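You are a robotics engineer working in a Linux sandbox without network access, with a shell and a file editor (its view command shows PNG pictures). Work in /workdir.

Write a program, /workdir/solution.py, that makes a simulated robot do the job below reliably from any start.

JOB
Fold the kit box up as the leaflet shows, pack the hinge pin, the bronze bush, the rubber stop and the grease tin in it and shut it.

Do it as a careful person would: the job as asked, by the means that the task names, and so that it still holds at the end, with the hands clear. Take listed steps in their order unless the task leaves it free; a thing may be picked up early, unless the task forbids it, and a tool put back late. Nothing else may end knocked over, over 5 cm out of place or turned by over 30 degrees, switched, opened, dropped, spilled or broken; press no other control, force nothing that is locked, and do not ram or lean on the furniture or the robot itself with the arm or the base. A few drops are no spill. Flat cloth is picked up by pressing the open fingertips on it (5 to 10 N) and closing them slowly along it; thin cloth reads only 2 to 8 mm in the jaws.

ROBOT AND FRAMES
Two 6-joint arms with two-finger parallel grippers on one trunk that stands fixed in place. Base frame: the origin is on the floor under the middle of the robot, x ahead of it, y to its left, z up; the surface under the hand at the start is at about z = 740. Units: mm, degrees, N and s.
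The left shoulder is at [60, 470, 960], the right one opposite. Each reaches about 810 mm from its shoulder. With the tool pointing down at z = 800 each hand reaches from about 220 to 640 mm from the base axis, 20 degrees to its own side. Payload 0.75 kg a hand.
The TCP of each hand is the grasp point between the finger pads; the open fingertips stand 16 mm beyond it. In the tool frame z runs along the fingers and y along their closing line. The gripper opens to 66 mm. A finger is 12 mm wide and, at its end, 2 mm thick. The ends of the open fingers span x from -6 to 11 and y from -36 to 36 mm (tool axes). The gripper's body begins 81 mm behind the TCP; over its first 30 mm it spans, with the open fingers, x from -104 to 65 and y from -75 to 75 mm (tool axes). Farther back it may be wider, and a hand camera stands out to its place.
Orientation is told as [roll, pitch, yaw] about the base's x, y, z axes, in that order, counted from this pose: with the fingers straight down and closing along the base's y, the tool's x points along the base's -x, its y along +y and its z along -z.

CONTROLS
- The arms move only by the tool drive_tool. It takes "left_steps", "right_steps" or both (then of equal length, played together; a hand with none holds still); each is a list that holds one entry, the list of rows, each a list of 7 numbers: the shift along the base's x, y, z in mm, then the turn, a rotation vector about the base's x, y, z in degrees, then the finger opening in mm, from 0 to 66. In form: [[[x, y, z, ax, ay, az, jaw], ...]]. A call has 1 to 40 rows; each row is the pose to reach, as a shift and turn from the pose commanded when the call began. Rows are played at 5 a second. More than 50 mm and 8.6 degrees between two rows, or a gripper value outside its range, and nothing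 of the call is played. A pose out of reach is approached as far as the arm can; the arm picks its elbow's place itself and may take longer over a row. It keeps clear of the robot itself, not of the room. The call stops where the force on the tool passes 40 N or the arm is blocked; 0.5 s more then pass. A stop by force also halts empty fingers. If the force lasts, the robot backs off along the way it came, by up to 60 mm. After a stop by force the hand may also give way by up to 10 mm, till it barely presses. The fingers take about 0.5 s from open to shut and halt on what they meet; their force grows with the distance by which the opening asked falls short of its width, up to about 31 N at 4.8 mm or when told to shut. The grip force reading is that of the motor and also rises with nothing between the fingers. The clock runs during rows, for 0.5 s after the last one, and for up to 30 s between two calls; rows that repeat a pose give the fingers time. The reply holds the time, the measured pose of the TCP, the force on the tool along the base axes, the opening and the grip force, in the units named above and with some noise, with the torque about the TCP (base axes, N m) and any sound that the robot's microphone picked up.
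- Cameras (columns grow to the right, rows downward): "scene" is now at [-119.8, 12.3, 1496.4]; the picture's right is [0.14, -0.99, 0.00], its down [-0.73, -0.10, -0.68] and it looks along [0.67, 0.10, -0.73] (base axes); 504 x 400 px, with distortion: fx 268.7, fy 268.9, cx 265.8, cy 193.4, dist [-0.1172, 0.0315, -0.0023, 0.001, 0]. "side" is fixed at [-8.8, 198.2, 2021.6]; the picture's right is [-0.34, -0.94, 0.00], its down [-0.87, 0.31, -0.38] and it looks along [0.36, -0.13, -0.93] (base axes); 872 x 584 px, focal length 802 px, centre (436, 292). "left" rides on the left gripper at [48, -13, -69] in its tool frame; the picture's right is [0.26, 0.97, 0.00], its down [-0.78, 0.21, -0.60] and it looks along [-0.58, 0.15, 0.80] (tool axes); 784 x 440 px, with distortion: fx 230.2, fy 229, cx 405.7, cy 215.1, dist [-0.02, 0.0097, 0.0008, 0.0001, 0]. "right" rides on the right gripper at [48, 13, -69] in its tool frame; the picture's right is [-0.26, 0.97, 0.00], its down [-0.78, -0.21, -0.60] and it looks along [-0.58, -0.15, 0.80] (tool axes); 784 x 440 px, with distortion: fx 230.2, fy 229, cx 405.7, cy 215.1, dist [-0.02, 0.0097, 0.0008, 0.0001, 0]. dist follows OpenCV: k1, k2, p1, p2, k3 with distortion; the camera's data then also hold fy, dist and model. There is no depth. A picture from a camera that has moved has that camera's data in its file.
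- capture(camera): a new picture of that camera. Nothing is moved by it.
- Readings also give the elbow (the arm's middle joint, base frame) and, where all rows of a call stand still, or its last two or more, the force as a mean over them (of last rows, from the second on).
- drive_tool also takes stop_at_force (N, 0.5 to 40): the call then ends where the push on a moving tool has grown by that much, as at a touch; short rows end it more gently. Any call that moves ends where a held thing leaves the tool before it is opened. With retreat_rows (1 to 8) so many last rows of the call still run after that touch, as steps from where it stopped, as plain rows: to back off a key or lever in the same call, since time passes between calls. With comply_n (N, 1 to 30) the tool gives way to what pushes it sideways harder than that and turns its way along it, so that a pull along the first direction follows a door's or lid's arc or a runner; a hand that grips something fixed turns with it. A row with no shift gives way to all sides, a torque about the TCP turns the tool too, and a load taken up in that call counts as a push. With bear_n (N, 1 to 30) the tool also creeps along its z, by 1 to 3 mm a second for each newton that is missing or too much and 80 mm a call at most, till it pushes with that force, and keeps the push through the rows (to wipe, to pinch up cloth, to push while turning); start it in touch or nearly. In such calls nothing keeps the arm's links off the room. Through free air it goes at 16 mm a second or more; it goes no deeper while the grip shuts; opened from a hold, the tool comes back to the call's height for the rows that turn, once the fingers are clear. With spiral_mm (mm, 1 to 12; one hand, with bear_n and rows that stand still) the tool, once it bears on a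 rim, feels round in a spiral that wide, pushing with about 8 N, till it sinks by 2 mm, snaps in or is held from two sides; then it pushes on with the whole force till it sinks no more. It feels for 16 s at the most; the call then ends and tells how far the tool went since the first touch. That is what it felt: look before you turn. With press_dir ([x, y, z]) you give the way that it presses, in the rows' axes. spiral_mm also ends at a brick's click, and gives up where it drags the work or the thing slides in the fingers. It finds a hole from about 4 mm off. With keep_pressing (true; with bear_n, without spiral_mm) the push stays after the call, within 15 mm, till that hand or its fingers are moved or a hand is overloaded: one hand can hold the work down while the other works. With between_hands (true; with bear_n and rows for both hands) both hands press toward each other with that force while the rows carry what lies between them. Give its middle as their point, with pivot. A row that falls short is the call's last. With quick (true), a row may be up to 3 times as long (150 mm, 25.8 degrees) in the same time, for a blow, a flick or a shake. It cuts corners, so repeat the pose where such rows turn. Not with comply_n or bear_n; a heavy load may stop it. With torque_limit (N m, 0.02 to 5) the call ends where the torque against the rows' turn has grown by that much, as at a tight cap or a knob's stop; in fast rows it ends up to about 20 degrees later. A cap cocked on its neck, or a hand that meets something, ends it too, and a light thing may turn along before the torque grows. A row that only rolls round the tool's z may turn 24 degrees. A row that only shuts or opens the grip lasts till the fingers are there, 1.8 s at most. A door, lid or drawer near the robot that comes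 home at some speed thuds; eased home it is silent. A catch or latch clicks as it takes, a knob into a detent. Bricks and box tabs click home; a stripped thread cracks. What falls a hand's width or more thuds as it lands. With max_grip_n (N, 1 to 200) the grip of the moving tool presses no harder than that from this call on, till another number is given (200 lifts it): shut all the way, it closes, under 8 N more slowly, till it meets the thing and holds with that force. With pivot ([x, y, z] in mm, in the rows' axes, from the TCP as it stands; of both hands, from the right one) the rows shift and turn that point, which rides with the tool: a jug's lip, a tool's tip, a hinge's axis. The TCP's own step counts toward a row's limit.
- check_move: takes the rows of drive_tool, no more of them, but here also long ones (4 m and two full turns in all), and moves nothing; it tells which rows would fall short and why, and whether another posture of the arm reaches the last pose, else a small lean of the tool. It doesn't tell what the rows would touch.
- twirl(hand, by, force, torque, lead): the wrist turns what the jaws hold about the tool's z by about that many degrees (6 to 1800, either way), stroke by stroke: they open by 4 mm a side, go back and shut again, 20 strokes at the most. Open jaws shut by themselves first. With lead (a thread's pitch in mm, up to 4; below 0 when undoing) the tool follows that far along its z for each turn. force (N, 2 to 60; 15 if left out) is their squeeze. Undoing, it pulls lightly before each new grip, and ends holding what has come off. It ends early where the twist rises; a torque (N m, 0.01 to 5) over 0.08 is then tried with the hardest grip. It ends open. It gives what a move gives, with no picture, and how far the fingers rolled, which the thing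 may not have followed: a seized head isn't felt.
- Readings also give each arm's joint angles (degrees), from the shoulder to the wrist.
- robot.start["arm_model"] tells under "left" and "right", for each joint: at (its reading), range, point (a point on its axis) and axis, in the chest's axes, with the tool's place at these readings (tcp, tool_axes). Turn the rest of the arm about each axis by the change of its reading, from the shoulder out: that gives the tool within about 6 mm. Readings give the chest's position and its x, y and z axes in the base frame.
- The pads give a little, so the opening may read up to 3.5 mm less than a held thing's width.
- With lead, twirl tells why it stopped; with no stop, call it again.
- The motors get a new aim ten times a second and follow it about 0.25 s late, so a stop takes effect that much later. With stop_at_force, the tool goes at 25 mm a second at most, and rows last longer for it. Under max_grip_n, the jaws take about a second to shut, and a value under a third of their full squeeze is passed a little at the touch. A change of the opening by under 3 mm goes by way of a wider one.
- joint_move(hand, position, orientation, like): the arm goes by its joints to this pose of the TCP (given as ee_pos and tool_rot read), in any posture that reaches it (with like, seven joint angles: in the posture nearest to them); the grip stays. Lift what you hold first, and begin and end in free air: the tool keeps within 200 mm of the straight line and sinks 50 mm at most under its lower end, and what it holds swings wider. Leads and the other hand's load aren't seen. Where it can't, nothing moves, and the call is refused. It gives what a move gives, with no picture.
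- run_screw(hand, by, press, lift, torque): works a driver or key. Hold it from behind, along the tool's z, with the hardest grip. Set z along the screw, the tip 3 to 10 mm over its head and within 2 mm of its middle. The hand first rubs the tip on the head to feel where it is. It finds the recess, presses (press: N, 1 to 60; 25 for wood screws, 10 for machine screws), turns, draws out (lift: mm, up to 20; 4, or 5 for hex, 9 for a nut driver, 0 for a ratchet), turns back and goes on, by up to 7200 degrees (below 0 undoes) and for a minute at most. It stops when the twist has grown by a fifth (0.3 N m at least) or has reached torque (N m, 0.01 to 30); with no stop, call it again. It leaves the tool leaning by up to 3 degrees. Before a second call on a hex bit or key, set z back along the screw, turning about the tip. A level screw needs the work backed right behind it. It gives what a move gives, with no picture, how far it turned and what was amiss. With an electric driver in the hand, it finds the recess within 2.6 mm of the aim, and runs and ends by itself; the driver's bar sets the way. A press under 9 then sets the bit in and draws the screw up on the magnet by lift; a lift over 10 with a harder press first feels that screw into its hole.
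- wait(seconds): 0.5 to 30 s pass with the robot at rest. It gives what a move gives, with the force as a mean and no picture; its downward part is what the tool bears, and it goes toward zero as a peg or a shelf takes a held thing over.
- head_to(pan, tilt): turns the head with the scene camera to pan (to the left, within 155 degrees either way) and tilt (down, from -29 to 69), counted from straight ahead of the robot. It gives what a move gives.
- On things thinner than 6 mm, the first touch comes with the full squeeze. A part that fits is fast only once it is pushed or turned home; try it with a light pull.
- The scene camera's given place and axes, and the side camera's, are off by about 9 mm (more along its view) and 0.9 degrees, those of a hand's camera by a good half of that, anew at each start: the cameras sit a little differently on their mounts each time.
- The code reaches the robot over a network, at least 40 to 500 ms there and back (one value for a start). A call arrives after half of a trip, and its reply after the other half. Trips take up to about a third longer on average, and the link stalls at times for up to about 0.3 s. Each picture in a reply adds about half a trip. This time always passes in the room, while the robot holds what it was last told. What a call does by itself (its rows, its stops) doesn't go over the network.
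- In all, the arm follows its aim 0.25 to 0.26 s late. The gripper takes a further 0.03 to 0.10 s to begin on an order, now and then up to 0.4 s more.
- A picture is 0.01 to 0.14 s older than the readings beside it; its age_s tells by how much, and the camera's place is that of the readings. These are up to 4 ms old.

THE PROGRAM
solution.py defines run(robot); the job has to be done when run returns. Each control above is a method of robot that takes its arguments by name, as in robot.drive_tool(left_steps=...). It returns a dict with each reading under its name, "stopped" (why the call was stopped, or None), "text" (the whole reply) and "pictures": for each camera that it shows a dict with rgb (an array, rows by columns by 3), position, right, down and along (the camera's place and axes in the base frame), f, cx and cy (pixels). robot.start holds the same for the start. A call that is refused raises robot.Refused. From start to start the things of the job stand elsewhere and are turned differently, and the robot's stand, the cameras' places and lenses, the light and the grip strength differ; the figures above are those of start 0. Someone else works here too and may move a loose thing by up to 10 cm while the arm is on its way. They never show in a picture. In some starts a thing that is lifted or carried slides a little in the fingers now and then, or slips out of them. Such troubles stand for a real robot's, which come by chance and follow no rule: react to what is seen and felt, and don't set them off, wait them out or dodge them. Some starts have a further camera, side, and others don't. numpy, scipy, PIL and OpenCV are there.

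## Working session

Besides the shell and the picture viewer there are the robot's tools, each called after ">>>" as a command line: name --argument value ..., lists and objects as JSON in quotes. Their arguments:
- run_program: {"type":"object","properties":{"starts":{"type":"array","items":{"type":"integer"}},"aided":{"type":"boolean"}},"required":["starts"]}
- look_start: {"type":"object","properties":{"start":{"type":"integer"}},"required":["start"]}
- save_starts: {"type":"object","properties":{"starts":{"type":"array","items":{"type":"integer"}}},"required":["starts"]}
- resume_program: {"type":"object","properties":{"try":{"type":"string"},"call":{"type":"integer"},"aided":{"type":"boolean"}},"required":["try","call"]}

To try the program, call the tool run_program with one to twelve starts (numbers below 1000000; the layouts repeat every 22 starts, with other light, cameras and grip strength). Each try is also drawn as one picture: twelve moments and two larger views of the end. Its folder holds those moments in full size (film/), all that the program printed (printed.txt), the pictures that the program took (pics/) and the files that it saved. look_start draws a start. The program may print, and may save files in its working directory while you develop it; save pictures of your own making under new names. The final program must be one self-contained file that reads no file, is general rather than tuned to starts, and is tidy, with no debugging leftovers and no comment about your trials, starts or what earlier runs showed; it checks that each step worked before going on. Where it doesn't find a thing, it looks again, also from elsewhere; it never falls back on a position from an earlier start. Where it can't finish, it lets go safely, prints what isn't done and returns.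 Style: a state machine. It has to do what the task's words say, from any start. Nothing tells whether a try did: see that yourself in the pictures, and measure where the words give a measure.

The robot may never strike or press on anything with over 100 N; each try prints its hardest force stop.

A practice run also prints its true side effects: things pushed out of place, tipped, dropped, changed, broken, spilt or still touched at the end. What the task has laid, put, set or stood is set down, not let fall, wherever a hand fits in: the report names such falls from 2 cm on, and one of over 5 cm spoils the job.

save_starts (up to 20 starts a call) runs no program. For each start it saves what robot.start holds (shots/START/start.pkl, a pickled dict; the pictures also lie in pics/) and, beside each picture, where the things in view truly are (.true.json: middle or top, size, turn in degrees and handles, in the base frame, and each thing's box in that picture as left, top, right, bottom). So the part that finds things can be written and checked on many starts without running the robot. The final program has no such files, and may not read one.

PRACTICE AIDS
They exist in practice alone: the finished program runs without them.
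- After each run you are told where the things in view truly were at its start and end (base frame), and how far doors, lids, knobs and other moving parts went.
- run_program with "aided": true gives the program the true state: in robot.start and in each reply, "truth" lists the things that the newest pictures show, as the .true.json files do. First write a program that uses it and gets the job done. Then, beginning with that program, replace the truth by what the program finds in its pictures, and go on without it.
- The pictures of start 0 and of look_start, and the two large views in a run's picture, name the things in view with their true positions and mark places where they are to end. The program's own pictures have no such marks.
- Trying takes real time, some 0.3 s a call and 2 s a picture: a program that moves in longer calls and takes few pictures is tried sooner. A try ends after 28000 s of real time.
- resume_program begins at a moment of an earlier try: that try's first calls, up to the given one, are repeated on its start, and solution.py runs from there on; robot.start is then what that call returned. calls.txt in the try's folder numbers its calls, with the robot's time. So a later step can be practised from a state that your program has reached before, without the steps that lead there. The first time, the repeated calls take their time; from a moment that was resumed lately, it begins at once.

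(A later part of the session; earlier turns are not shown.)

```bash
cd /workdir && ls && wc -l src/*.py && cat final.sh build.sh sm.sh nt.sh
```

```text
__pycache__
bak
build.sh
exp
final.sh
lib.py
nt.sh
pics
runs
shots
sm.sh
solution.py
src
start0
sub.py
vw.py
   60 src/00_head.py
  258 src/10_arm.py
  197 src/20_card.py
   54 src/22_parts.py
   67 src/25_room.py
  210 src/30_sight.py
  119 src/32_track.py
  100 src/33_find.py
  146 src/35_moves.py
  645 src/40_job.py
  104 src/50_states.py
 1960 total
#!/bin/bash
# clean build
cd /workdir; cat src/*.py | grep -v '# DEV$' > solution.py; python3 -m py_compile solution.py; grep -nE "note\(|SPY|\.say|brief|DEV" solution.py; wc solution.py
#!/bin/bash
# ./build.sh exp/eN.py [runs/NNN_startS mark] : practice build (optionally to resume at a mark);  lib.py is for offline use
cd /workdir
(cat src/*.py exp/dev.py; echo "OFFLINE=True") > lib.py
[ -n "$1" ] && cat src/*.py exp/dev.py $1 > solution.py
[ -n "$2" ] && python3 - "$2" "$3" <<'P'
import sys,pickle,base64
n,s=pickle.load(open(sys.argv[1]+'/marks.pkl','rb'))[sys.argv[2]]
open('solution.py','a').write(f"\nRESUME={base64.b64encode(pickle.dumps((sys.argv[2],n,s)))!r}\n"); print('resume at call',n)
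P
python3 -m py_compile solution.py
#!/bin/bash
# short summary of the last run: state marks, troubles, end
./nt.sh "$@" | awk '/^####/{printf "\n%s\n",$0; next} /^== /{m=$2; sub(/@.*/,"",m); if (m ~ /lo[0-9]$/ && m !~ /frwa/) printf "%s(%s) ",m,$NF; else if (m !~ /0$/ || m ~ /^(ro|bo|pa)/) printf "%s ",m; next} /^(TROUBLE|GAVE|STOP|END|Traceback| *File|[A-Za-z]*Error|PART)/{printf "\n%s\n",substr($0,1,150)} /^!/{ if ($0 !~ /click, click/) printf "\n%s\n",substr($0,1,120)}' | grep -v '^$'
#!/bin/bash
# ./nt.sh [-v] [pattern of run dirs]: notes of the last run
cd /workdir; skip='^  \. '; [ "$1" = -v ] && { skip='^xxxx'; shift; }
n=${1:-$(ls runs | tail -1 | cut -c1-3)}; for d in runs/${n}*; do echo "#### $d"; grep -vE "$skip|^(cal|left \[|right \[|\[[0-9], [0-9]\])" $d/notes.txt | sed -E "s/ +/ /g; s/\[ /[/g; s/\. / /g; s/\.\]/]/g; s/ #[0-9]+ box/ /; s/-0\b/0/g"; done
```

```bash
cd /workdir && cat src/00_head.py src/22_parts.py src/25_room.py src/33_find.py
```

```text
"""Folds the kit box as its leaflet shows, packs the four parts and shuts the lid."""
import re
from collections import Counter, namedtuple
from copy import copy
from functools import partial
from itertools import product

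import cv2
import numpy as np
from scipy.ndimage import map_coordinates
from scipy.spatial import cKDTree
from scipy.spatial.distance import cdist
from scipy.spatial.transform import Rotation

TABLE = 740.0
UP = np.array([0.0, 0.0, 1.0])
LEVEL = np.array([1.0, 1.0, 0.0])
RAD = np.pi / 180


class Trouble(Exception):
    """A step of the job could not be done."""


def vec(*values):
    return np.array(values, float)


def unit(v):
    return np.asarray(v, float) / np.linalg.norm(v, axis=-1, keepdims=True)


def sin(degrees):
    return np.sin(degrees * RAD)


def cos(degrees):
    return np.cos(degrees * RAD)


def turn(rotvec):
    """Rotation matrix of a rotation vector in degrees."""
    return cv2.Rodrigues(np.asarray(rotvec, float) * RAD)[0]


def rotvec(matrix):
    return Rotation.from_matrix(matrix).as_rotvec(degrees=True)


def wrap(degrees, period=360):
    return (degrees + period / 2) % period - period / 2


def sample(image, pixels):
    return map_coordinates(image, [pixels[..., 1], pixels[..., 0]], order=1, mode="nearest")


def block(xs, ys, zs, spacing=18):
    axes = [np.linspace(low, high, int((high - low) / spacing) + 2) for low, high in (xs, ys, zs)]
    return np.stack(np.meshgrid(*axes), -1).reshape(-1, 3)


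# ---------------------------------------------------------------- the parts

PART_MIDDLE = 10.0
LEAST_HOLD = 12.0


def ring(radius, height):
    return np.array([(radius * cos(angle), radius * sin(angle), height) for angle in range(0, 360, 20)])


class Part:
    """A thing to pack.

    `tone` is a measure of colour that is higher on the `patch` of the part than around it.
    `spot` is its place in the box: ahead of and to the left of the floor's middle."""

    def __init__(self, name, length, width, patch, tone, spot):
        self.name, self.length, self.width, self.patch, self.tone, self.spot = name, length, width, patch, tone, spot
        self.middle, self.heading, self.packed, self.mistaken = None, 0.0, False, []

    def rule_out(self):
        """The part is not where it seemed to be."""
        self.mistaken.append(self.middle)
        self.middle = None

    def points(self):
        box = block((-self.length / 2, self.length / 2), (-self.width / 2, self.width / 2), (-8, 12), spacing=8)
        if self.length == self.width:
            box = box[np.hypot(box[:, 0], box[:, 1]) < self.width / 2 + 2]
        return box @ turn(UP * self.heading).T + self.middle

    def holds(self):
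        """The headings across which the fingers can take it, each with the width they meet."""
        if self.length == self.width:
            return [(heading, self.width) for heading in range(0, 360, 20)]
        return [(self.heading + by, width) for by, width in zip((0, 90, 180, 270), (self.width, self.length) * 2) if width < 56]


def warmth(red, blue):
    return 3 * np.maximum(red - 1.4 * blue, 0)


def kit_parts():
    """The tones take red and blue as multiples of the table's."""
    return [Part("hinge pin", 84, 18, block((-38, 38), (-4.5, 4.5), (4, 4)),
                 lambda red, blue: 1.5 * np.log(np.maximum(blue - warmth(red, blue), 0.85)), (-24, -29)),
            Part("bronze bush", 34, 34, np.vstack([ring(17, -8), ring(12.5, 10)]),
                 lambda red, blue: 1.5 * np.clip((red - blue) / (red + blue + 0.15), 0.1, 1), (50, -30)),
            Part("rubber stop", 52, 34, block((-25, 25), (-16, 16), (-10, 10)),
                 lambda red, blue: -1.3 * np.log(np.clip(red + warmth(red, blue), 0.3, 1)), (-30, 23)),
            Part("grease tin", 46, 46, ring(20.5, 10),
                 lambda red, blue: np.log(np.maximum(blue - warmth(red, blue), 0.95)), (40, 23))]


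# ---------------------------------------------------------------- clearances

PLINTH_FRONT, PLINTH_TOP = 180, 881
PLINTH = block((0, PLINTH_FRONT - 5), (-500, 500), (PLINTH_TOP, PLINTH_TOP), spacing=50)
FINGER_SECTIONS = ((16, (-1, 9.3), (0, 1.5)), (-22, (-14, 17), (3, 16)), (-45, (-21, 22), (5, 27)), (-78, (-33, 28), (5, 31)))


def finger_points():
    depth, widths, thickness = (np.array(column)[::-1] for column in zip(*FINGER_SECTIONS))
    return np.array([(x, np.interp(z, depth, y), z) for z in np.arange(16, -79, -4.0) for y in thickness.T
                     for x in np.linspace(*(np.interp(z, depth, w) for w in widths.T), 3)])


FINGER = finger_points()
HAND_BODY = np.vstack([block((-38, 22), (-75, 75), (-110, -81)), block((-104, -45), (-22, 22), (-138, -100)),
                       block((-22, 22), (-30, 30), (-218, -110)), block((38, 64), (-24, 24), (-90, -64))])


def hand_points(pose):
    """Points on the fingers and on the gripper's body, in the base frame."""
    finger = FINGER + vec(0, pose.jaw / 2, 0)
    return [points @ pose.axes.T + pose.tcp for points in (np.vstack([finger, finger * vec(1, -1, 1)]), HAND_BODY)]


def arm_pieces(arm):
    """Point clouds of the two fingers, the gripper's body, the forearm and the upper arm."""
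    fingers, palm = hand_points(arm.pose)
    joints, girth = arm.chain(arm.joints)[0], block(*[(-30, 30)] * 3, spacing=99)
    return [*np.split(fingers, 2), palm] + [np.vstack([girth + joints[a], girth + joints[b]]) for a, b in ((2, 4), (1, 2))]


def gap_to_plinth(pose):
    points = np.vstack(hand_points(pose))
    return np.maximum(points[:, 0] - PLINTH_FRONT, points[:, 2] - PLINTH_TOP).min()


def gaps_to_card(points, card):
    """The least distance of the points from each panel's surface."""
    gaps = {}
    for name, (matrix, shift) in card.frames().items():
        panel, local = PANELS[name], (points - shift) @ matrix
        outside = (local @ panel.normals.T - (panel.corners * panel.normals).sum(1)).max(1)
        gaps[name] = np.hypot(np.maximum(outside, 0), local[:, 2]).min() - HALF
    return gaps


def swung(arm, end, obstacles, load=0):
    """A track on which the wrist turns the way its joints allow, lifted over the obstacles.

    `load` is the radius of what the fingers hold."""
    start = arm.goal
    first, last = arm.solve(start), arm.solve(end)
    count = max(steps_between(start, end, 30, 6.5), int(np.ceil(np.abs(last - first).max() / 9)))
    track, lifts = [], []
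    for part in np.arange(count + 1) / count:
        pose = arm.pose_at(first + part * (last - first), end.jaw)
        off = start.tip + part * (end.tip - start.tip) - pose.tip
        pose = pose.shifted(vec(min(0, off[0]), 0, max(0, off[2])))
        points = np.vstack([*hand_points(pose), pose.tip + block((-load, load), (-load, load), (-min(load, 8), 0))])
        over = cdist(points[:, :2], obstacles[:, :2]) < 22
        margin = np.where(points[:, 2:] > pose.tip[2] + 30, 22, 14)
        track.append(pose)
        lifts.append(np.max((obstacles[:, 2] + margin - points[:, 2:]) * over, initial=0))
    lifted = [arm.eased(pose.shifted(UP * max(lifts[max(0, i - 1):i + 2]))) for i, pose in enumerate(track)]
    return straight(start, lifted + [end], 40)


# ---------------------------------------------------------------- finding things

def cast(view, points, height):
    """Where the sight lines through the points meet a level plane."""
    return (view.eye + (points - view.eye) * (height - view.eye[2]) / (points[:, 2:] - view.eye[2]))[:, :2]


def find_card(view, shapes):
    """Moves each of the cards to where it best explains the tan patch on the table, and gives the best."""
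    xs, ys = np.arange(-150, 1000, 5.0), np.arange(-750, 750, 5.0)
    rgb, shown = view.from_above(xs, ys, TABLE + 3)
    tan = rgb[..., 0] - rgb[..., 2]
    low, high = np.percentile(tan[(xs > 250) & (xs < 650)][:, np.abs(ys) < 450], (30, 96))
    tan = np.where(shown, np.clip((tan - low) / (high - low + 1e-6), 0, 1), 0.4).astype(np.float32)
    best = (-np.inf, None)
    for card in shapes:
        inside = np.zeros((137, 137), np.float32)
        for name, (matrix, shift) in card.frames().items():
            corners = cast(view, PANELS[name].corners @ matrix.T + shift, TABLE + 3) - card.state[:2]
            cv2.fillConvexPoly(inside, np.round((corners[:, ::-1] + 340) / 5 * 16).astype(np.int32), 1, shift=4)
        rim = cv2.dilate(inside, np.ones((9, 9))) - inside
        score = cv2.matchTemplate(tan, inside / inside.sum() - rim / rim.sum(), cv2.TM_CCORR)
        row, column = np.unravel_index(score.argmax(), score.shape)
        if score.max() > best[0]:
            best = (score.max(), card.moved((xs[row] + 340, ys[column] + 340, card.state[2])))
    return best[1]


def table_colour(view):
    grid = block((330, 640), (-480, 480), (TABLE, TABLE), spacing=12)
    pixels = view.project(grid)
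    columns, rows = pixels[view.shows(pixels)].astype(int).T
    hue = view.hue[rows, columns]
    return np.median(view.rgb[rows, columns][hue <= np.median(hue)], 0) if len(hue) else vec(100, 100, 100)


def paper(rgb, cell):
    """The cells that belong to a large white sheet; `rgb` is in multiples of the table's colour."""
    sheet = np.zeros(rgb.shape[:2], np.uint8)
    for white in cv2.findContours((rgb.min(2) > 1.45).astype(np.uint8), cv2.RETR_EXTERNAL, cv2.CHAIN_APPROX_SIMPLE)[0]:
        if cv2.contourArea(white) * cell ** 2 > 6000:
            for thickness in (-1, int(16 / cell)):
                cv2.drawContours(sheet, [white], 0, 1, thickness)
    return sheet > 0


def find_leaflet(view):
    """Points on the leaflet, which leans back from its foot."""
    xs, ys = np.arange(450, 1100, 4.0), np.arange(-700, 700, 4.0)
    sheet = paper(view.from_above(xs, ys, TABLE)[0] / table_colour(view), 4)
    foot = np.stack(np.broadcast_arrays(xs[sheet.argmax(0)], ys, TABLE), 1)[sheet.any(0)][::4]
    return np.vstack([foot + height * vec(0.53, 0, 1) for height in range(0, 260, 15)])


def relative_colours(view, xs, ys, height):
    """Red and blue on a level plane as multiples of the table's there; NaN on the robot, on the leaflet and off the table."""
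    rgb, shown = view.from_above(xs, ys, height)
    rgb, cell = rgb / table_colour(view), xs[1] - xs[0]
    ground = cv2.medianBlur(np.where(shown, np.minimum(100 * rgb.mean(2), 115), 100).astype(np.uint8), int(85 / cell) | 1)
    ground[paper(rgb, cell)] = 0
    ground = np.where(shown & (ground > 30), cv2.dilate(ground, np.ones((int(45 / cell),) * 2)) / 100, np.nan)
    return rgb[..., 0] / ground, rgb[..., 2] / ground


def match_part(view, part, around, reach, cell, ruled_out=()):
    """The best match of a part's outline within `reach` of a place: how good it is (up to 1), middle and heading."""
    pad = int(60 / cell)
    xs, ys = (middle + cell * np.arange(-span // cell - pad, span // cell + pad + 1) for middle, span in zip(around, reach))
    tone = part.tone(*relative_colours(view, xs, ys, around[2])).astype(np.float32)

    def tones(offset):
        row, column = pad + np.clip(np.round(offset / cell), -pad, pad).astype(int)
        return tone[row:row + len(xs) - 2 * pad, column:column + len(ys) - 2 * pad]

    headings, scores = np.arange(0, 180 if part.length > part.width else 1, 3.0 * cell), []
    for heading in headings:
        outline = cast(view, part.patch @ turn(UP * heading).T + around, around[2]) - around[:2]
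        corners = cv2.convexHull(outline.astype(np.float32))[:, 0]
        sides = np.roll(corners, -1, 0) - corners
        ways = np.r_[0, np.cumsum(np.linalg.norm(sides, axis=1))]
        score = 0
        for way in np.interp((np.arange(28) + 0.5) / 28, ways / ways[-1], np.arange(len(ways))):
            point, normal = corners[int(way)] + way % 1 * sides[int(way)], unit(sides[int(way)])[::-1] * (1, -1)
            score += np.nan_to_num(np.tanh((tones(point - 4 * normal) - tones(point + 5 * normal)) / 0.3)) / 28
        scores.append(score)
    scores = np.array(scores)
    for x, y, _ in ruled_out:
        scores[:, np.hypot(xs[pad:-pad, None] - x, ys[pad:-pad] - y) < part.length / 2] = 0
    top = np.argwhere(scores >= scores.max() - 0.04)
    top = top[np.abs(top - np.unravel_index(scores.argmax(), scores.shape))[:, 1:].max(1) * cell < 12]
    heading = np.angle(np.exp(2j * RAD * headings[top[:, 0]]).sum(), deg=True) / 2
    return scores.max(), vec(xs[pad + top[:, 1]].mean(), ys[pad + top[:, 2]].mean(), around[2]), heading


def find_part(view, part, around, reach, ruled_out=()):
    score, middle, _ = match_part(view, part, vec(*around[:2], TABLE + PART_MIDDLE), reach, 3.0, ruled_out)
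    fine, middle, heading = match_part(view, part, middle, (15, 15), 1.5)
    return (score + fine) / 2, middle, heading
```

```bash
cd /workdir && sed -n 1,330p src/40_job.py
```

```text
# ---------------------------------------------------------------- the job

def leaning(arm, heading, tilt, spin=0.0):
    """Tool axes leaning `tilt` from upright toward `heading` (0: to the other arm, 90: away from the robot)."""
    s = arm.side
    return turn(UP * s * (heading - 90)) @ turn([0, -tilt, 0]) @ DOWNWARD @ turn(UP * s * spin)


def watching(arm):
    return Pose(vec(390, 225 * arm.side, 940), leaning(arm, 12, 56, 180), 66)


def aside(arm):
    return Pose(vec(310, 490 * arm.side, 980), leaning(arm, 70, 0), 66)


FRONT_RAISED = {"front": 42, "rim": 4, "inner": 29}
RIM_CREASED = {"front": 22, "rim": 52, "inner": 20}
HELD_BY_TABS = {"rim": 81, "inner": 98, "near front ear": 90, "far front ear": 90}
FRONT_LOCKED = {"front": 89.5, "near side": 90, "far side": 90, **HELD_BY_TABS}
FRONT_SPRUNG = {"front": 46, "rim": 56, "inner": 35}
BACK_RAISED = [{"back": back, "lid": 0.1, "flap": 52} for back in (39, 42, 45)]
LID_SHUT = {**dict.fromkeys(CREASES, 90), **FRONT_LOCKED, "back": 87.6, "lid": 94, "flap": 87}
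LID_AJAR = {"back": 84, "lid": 80, "flap": 90}
LID_SPRUNG = {"back": 52, "lid": 35, "flap": 55}

Carry = namedtuple("Carry", "arm pick put width")
Load = namedtuple("Load", "part arm origin")


class Job:
    def __init__(self, robot):
        self.robot, self.body, self.parts = robot, Body(robot), kit_parts()
        self.card = self.leaflet = self.scene_error = self.lid_arm = self.front_arm = None
        self.card_seen = self.seen_shut = False

    @property
    def locked(self):
        return bool(self.card.fixed) and self.card["front"] > 70

    @property
    def loose_parts(self):
        return [part for part in self.parts if not part.packed]

    @property
    def missing_parts(self):
        return [part for part in self.parts if part.middle is None]

    def in_box(self, point):
        return self.locked and (np.abs(self.card.local(point)[:2]) < (88, 72)).all()

    # ------------------------------------------------------------ looking

    def picture(self, camera):
        picture = self.robot.capture(camera=camera)["pictures"][camera]
        SPY.shot(self, camera, picture)  # DEV
        return picture

    def view(self, arm=None):
        """A new view of that arm's camera, or else of the scene camera."""
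        view = hand_view(arm, self.picture(arm.name)) if arm else View(self.picture("scene"))
        if not arm:
            view.nudge(self.scene_error)
            view.doubt, view.nudged = vec(0.7, 0.7, 0.7, 0.01, 0.01, 0.01), np.zeros(6)
        return view.without([PLINTH, *arm_pieces(self.body.left), *arm_pieces(self.body.right)], 3)

    def tour(self, arm):
        """Pictures of the flat card from widely different postures of an arm."""
        pictures = []
        for ahead, across, height, *lean in ((-60, 170, 150, 35, 0, 0), (50, 170, 120, -10, 20, 0), (0, 200, 80, 0, 30, 0),
                                             (-30, 60, 110, 10, 30, -80), (-120, 100, 110, 60, 15, 0), (10, 90, 130, 40, 20, 70)):
            pose = Pose(self.card.at(0, 64, 0) + vec(ahead, across * arm.side, height), leaning(arm, *lean), 66)
            for _ in range(15):
                if arm.room(pose) < 5:
                    pose = pose.shifted(15 * unit((arm.shoulder - pose.tip) * LEVEL))
            self.swing({arm: pose})
            arm.learn_lag(0.25)
            pictures.append(self.picture(arm.name))
        self.swing({arm: watching(arm)})
        pictures.append(self.picture(arm.name))
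        self.swing({arm: aside(arm)})
        return pictures

    def survey(self):
        """Finds the flat card and uses it to measure the errors of the arms and cameras."""
        arms = self.body.arms
        for arm in arms:
            self.body.go(arm, aside(arm))
        self.robot.head_to(pan=0, tilt=52 if self.card is None else 58)
        shapes = [Card(420, 0, yaw, hand) for hand in (1, -1) for yaw in range(-88, 90, 4)]
        scene = View(self.picture("scene"))
        self.card, self.leaflet = find_card(scene, shapes), find_leaflet(scene)
        pictures = {arm: self.tour(arm) for arm in arms}
        scene = View(self.picture("scene"))
        if np.abs(find_card(scene, shapes).surface() - self.card.surface()).mean() > 6:
            raise Trouble("the card has moved")
        counts = [calibrate(arms, pictures, self.card) for _ in range(2)][-1]
        note(counts, self.card.state[:3], [(a.errors, a.mount_error, a.lag) for a in arms], SPY.tell())  # DEV
        for arm in arms:
            arm.goal = arm.pose.with_jaw(66)
        if min(counts) < 4 or fit_flat(scene, self.card, vec(14, 9, 14, 1, 1, 1), (5, 3, 2, 2)) is None:
            raise Trouble("the card was not seen well enough")
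        self.scene_error, self.leaflet = scene.nudged, find_leaflet(scene)
        self.lid_arm, self.front_arm = arms[::self.card.hand]
        frame_error(self)  # DEV

    def look(self, arms, expected=()):
        """Finds the card's place and folds from the scene camera and these arms' cameras; gives the views.

        `expected` lists the likely changes of the folds."""
        views, card = [self.view()] + [self.view(arm) for arm in arms], self.card
        guesses = [card.folded(angles) for angles in (*expected, {})]
        sightings = [track(views, guess) for guess in guesses]
        if not any(sighting.sure for sighting in sightings):
            for guess in guesses:
                shapes = [guess.moved(guess.state[:3] + UP * by) for by in range(-44, 45, 4)]
                sightings.append(track(views, find_card(views[0], shapes)))
        best = max(sightings, key=lambda sighting: sighting.evidence)
        for part in self.parts:
            if part.packed:
                part.middle = best.card.at(*card.local(part.middle))
        card.state, self.card_seen = best.card.state, best.evidence > 0
        SPY.compare(self, sightings)  # DEV
        return views

    def spot(self, part, views, least, reach=130):
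        """Notes where the views show a part, near its last place if that is known; tells whether they do."""
        regions = [(part.middle, (reach, reach))]
        if part.middle is None:
            regions = [((480, 0), (300, 620), part.mistaken), (self.card.state[:2], (75, 60), part.mistaken)]
        finds = [find_part(view.without(self.card.walls(), 1), part, *region) for view in views for region in regions]
        score, middle, heading = max(((score + 0.15 * self.in_box(middle), middle, heading) for score, middle, heading in finds),
                                     key=lambda find: find[0])
        if score > least:
            part.middle, part.heading = middle, heading
        SPY.compare_part(self, part, score)  # DEV
        return score > least

    def search(self):
        """Looks for missing parts, again with the arms out of the way, and then from over the box and the table."""
        views = [self.view()]
        self.swing({arm: aside(arm) for arm in self.body.arms})
        views.append(self.view())
        if all([self.spot(part, views, 0.7) for part in self.missing_parts]):
            return
        for arm in self.body.arms:
            for ahead, across in ((320, 330), (410, 60), (520, 330)):
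                self.swing({arm: arm.eased(Pose(vec(ahead, across * arm.side, 950), leaning(arm, 20, 15), 66))})
                views.append(self.view(arm))
            self.swing({arm: aside(arm)})
        for part in self.missing_parts:
            if not self.spot(part, views, 0.6):
                part.mistaken.clear()

    # ------------------------------------------------------------ getting about

    def other(self, arm):
        return self.body.left if arm is self.body.right else self.body.right

    def arm_for(self, panel):
        return self.lid_arm if PANELS[panel].crease[1] > 0 else self.front_arm

    def own_side(self, arm):
        """The way to the arm's end of the card, in card coordinates."""
        return V if arm is self.lid_arm else -V

    def part_points(self, but=None):
        return np.vstack([UP] + [part.points() for part in self.parts if part.middle is not None and part is not but])

    def swing(self, goals):
        held = self.body.load and self.body.load.part
        obstacles = np.vstack([self.card.surface(), self.part_points(but=held), self.leaflet])
        obstacles = obstacles[obstacles[:, 2] > TABLE + 15]
        self.body.play({arm: swung(arm, pose, obstacles, held.length / 2 if held else 0) for arm, pose in goals.items()})

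    def watch(self, expected):
        """Takes both hands clear and looks at the card from both its ends."""
        if self.scene_error is None:
            return
        self.swing({arm: watching(arm) for arm in self.body.arms})
        for arm in self.body.arms:
            self.body.go(arm, arm.goal)
        views = self.look(self.body.arms, expected)
        for part in self.loose_parts:
            if part.middle is not None:
                self.spot(part, views, 0.7)
        self.seen_shut = self.card["back"] > 70 and self.looks_shut(views)
        if not self.card_seen:
            raise Trouble("the box was not recognised")

    def standoff(self, arm, pose):
        back = self.card.axes @ self.own_side(arm) * 50
        return arm.eased(pose.pushing().shifted(back + UP * max(0, TABLE + 100 - pose.tip[2])))

    def come_near(self, goals):
        """Brings hands over the poses where they are to work and looks at the card from there."""
        self.swing({arm: self.standoff(arm, pose) for arm, pose in goals.items()})
        for arm in goals:
            arm.learn_lag(0.3)
        place = self.card.state[:3]
        self.look(goals)
        if np.abs((self.card.state[:3] - place) * vec(1, 1, 3)).max() > 15:
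            raise Trouble("the box has moved")

    def descend(self, arm, pose, gap=0):
        """Comes down on a pose from above and stops `gap` over it."""
        pose = pose.pushing().shifted(UP * gap)
        self.body.move(arm, [arm.eased(pose.shifted(UP * max(0, TABLE + 75 - pose.tip[2]))), pose])
        self.body.settle(arm)

    def withdraw(self, *arms):
        tracks = {}
        for arm in arms:
            free = arm.pose.with_jaw(arm.goal.jaw)
            above = arm.eased(free.shifted(UP * max(20, TABLE + 75 - free.tip[2])))
            tracks[arm] = straight(arm.goal, [free, above, self.standoff(arm, above)], 20)
        self.body.play(tracks)

    def let_go(self):
        """Puts back what is carried, eases the grips and draws the hands back along their fingers."""
        body, load = self.body, self.body.load
        if load and load.arm.opening > LEAST_HOLD:
            self.swing({load.arm: load.origin.shifted(12 * UP)})
            self.set_down(load.origin)
        elif load:
            body.load = load.part.middle = None
        for arm in body.arms:
            pose = arm.pose.with_jaw(min(66, arm.opening + 12))
            body.move(arm, [pose, pose, pose, arm.eased(pose.shifted(10 * UP - 60 * pose.axes[:, 2]))], step=12, max_grip_n=200)

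    def stance(self, arm, panel, along, camera, path, least=0):
        """The stance with the least lean from which the arm reaches all of `path(stance)`."""
        for room, lean in product((6, 0), range(least, 43, 2)):
            stance = Stance(self.card, panel, along, camera, lean)
            if min(arm.room(pose) for pose in path(stance)) > room:
                return stance
        raise Trouble(f"the {panel} is out of reach")

    # ------------------------------------------------------------ holding and shifting the card

    def holding(self, arm, u, v, tilt=35):
        side = self.own_side(arm)[1]
        return arm.eased(pressing(self.card, u, v, 90 * side, tilt, 90 * side))

    def holding_inside(self, arm):
        """A steep pose that presses on the box's floor, or else on the broadest part that lies there."""
        part = max(self.parts, key=lambda part: (part.packed, part.width))
        if part.packed:
            return self.holding(arm, *self.card.local(part.middle)[:2], 22).shifted(2 * PART_MIDDLE * UP)
        return self.holding(arm, 0, 10, 22)

    def steadying(self, arm, u, v, path, angles=()):
        """A pose that presses on the card near (u, v), clear of its raised panels and of the other hand's path."""
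        side, card = self.own_side(arm)[1], self.card.folded(angles)
        worker = cKDTree(np.vstack([points for pose in path for points in hand_points(pose)]))
        best = (-np.inf, None)
        for du, dv, heading, tilt in product((-20, 0, 20), (-25, 0, 25), (70, 90, 110), (20, 28, 35, 42)):
            pose = pressing(card, u + du, v + dv, heading * side, tilt, 90 * side)
            points = np.vstack(hand_points(pose))
            raised = gaps_to_card(points[points[:, 2] > TABLE + 20], card).values()
            clear = min(worker.query(points, distance_upper_bound=40)[0].min() - 10, *raised, 3 * arm.room(pose), 14)
            score = clear - np.hypot(du, dv) / 10 - abs(heading - 90) / 30 - tilt / 30
            best = max(best, (score, pose), key=lambda entry: entry[0])
        return best[1]

    def hold(self, arm, pose, force=18, against=(0, 0, 0)):
        self.descend(arm, pose, 6)
        self.body.move(arm, [pose.pushing(-3 * UP), pose.pushing(-force * UP + against)], step=4, rest=0)

    @property
    def workplace(self):
        return vec(412, -54 * self.card.hand, -1.5 * self.card.hand)

    def in_place(self):
        return np.abs((self.card.state[:3] - self.workplace) * vec(1.2, 1, 4)).max() < 24

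    def drag(self):
        """Slides the card to the workplace with a fingertip of each hand; the one with the longer way presses harder."""
        arms, card, goal = self.body.arms, self.card, self.card.moved(self.workplace)

        def touch(arm, v):
            return arm.eased(Pose(card.at(0, v, 4), leaning(arm, 0, 25, -90), 0))

        spots = {arm: max(choices, key=lambda v: min(12, arm.room(touch(arm, v)), gap_to_plinth(touch(arm, v))))
                 for arm, choices in ((self.lid_arm, (245, 205, 165)), (self.front_arm, (-10, -55, -100)))}
        self.come_near({arm: touch(arm, spots[arm]) for arm in arms})
        ways = {arm: np.linalg.norm(goal.at(0, v, 0) - card.at(0, v, 0)) for arm, v in spots.items()}
        forces = {arm: 4 + 6 * way / max(ways.values()) for arm, way in ways.items()}
        for arm in arms:
            self.hold(arm, touch(arm, spots[arm]), forces[arm])
        tracks = {arm: [arm.goal] for arm in arms}
        for card.state[:3] in np.linspace(card.state[:3], self.workplace, int(max(ways.values()) / 7) + 3)[1:]:
            for arm, track in tracks.items():
                pose = touch(arm, spots[arm])
                track.append(pose.pushing(forces[arm] * (0.3 * unit(pose.tip - track[-1].tip) - UP)))
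        self.body.play(tracks)
        for _ in range(3):
            self.body.play({arm: [arm.goal.pushing(arm.goal.push + 0.7 * arm.force_for(arm.miss() * LEVEL) * LEVEL)] for arm in arms})
        self.withdraw(*arms)

    def slide(self, place):
        """Slides the box by its front wall."""
        arm, stance = self.front_arm, Stance(self.card, "front", 0, -U, 15)
        self.come_near({arm: stance.pose(-3.5, 30, 0, 30)})
        self.descend(arm, arm.eased(stance.pose(-3.5, 30, 0, 30)))
        self.body.move(arm, [arm.goal.with_jaw(0)], rest=3)
        self.card.state[:3] = place
        self.body.move(arm, [arm.eased(stance.pose(-3.5, 30, 0, 0))], step=10)
        self.body.move(arm, [arm.goal.with_jaw(30)], rest=2)
        self.withdraw(arm)

    def bring_to_place(self):
        if self.locked:
            self.slide(self.workplace)
        else:
            self.drag()

    # ------------------------------------------------------------ folding

    def loosen(self, panel, along, camera):
        """Pinches a flat panel's edge against a finger that presses beyond its crease, and rolls the hand to lift it."""
        arm, body, start, level = self.arm_for(panel), self.body, PANELS[panel].depth - 62, 3.0
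        stance = self.stance(arm, panel, along, camera, lambda s: [s.pose(start, -15, roll, 66, -1) for roll in (level, -36)])

        def pinch(inner, roll, span):
            return stance.pose(inner, 3.5, roll, span, -1, push=(0, np.interp(roll, (-36, -15), (-16, -21))))

        self.come_near({arm: pinch(start, level, 66)})
```

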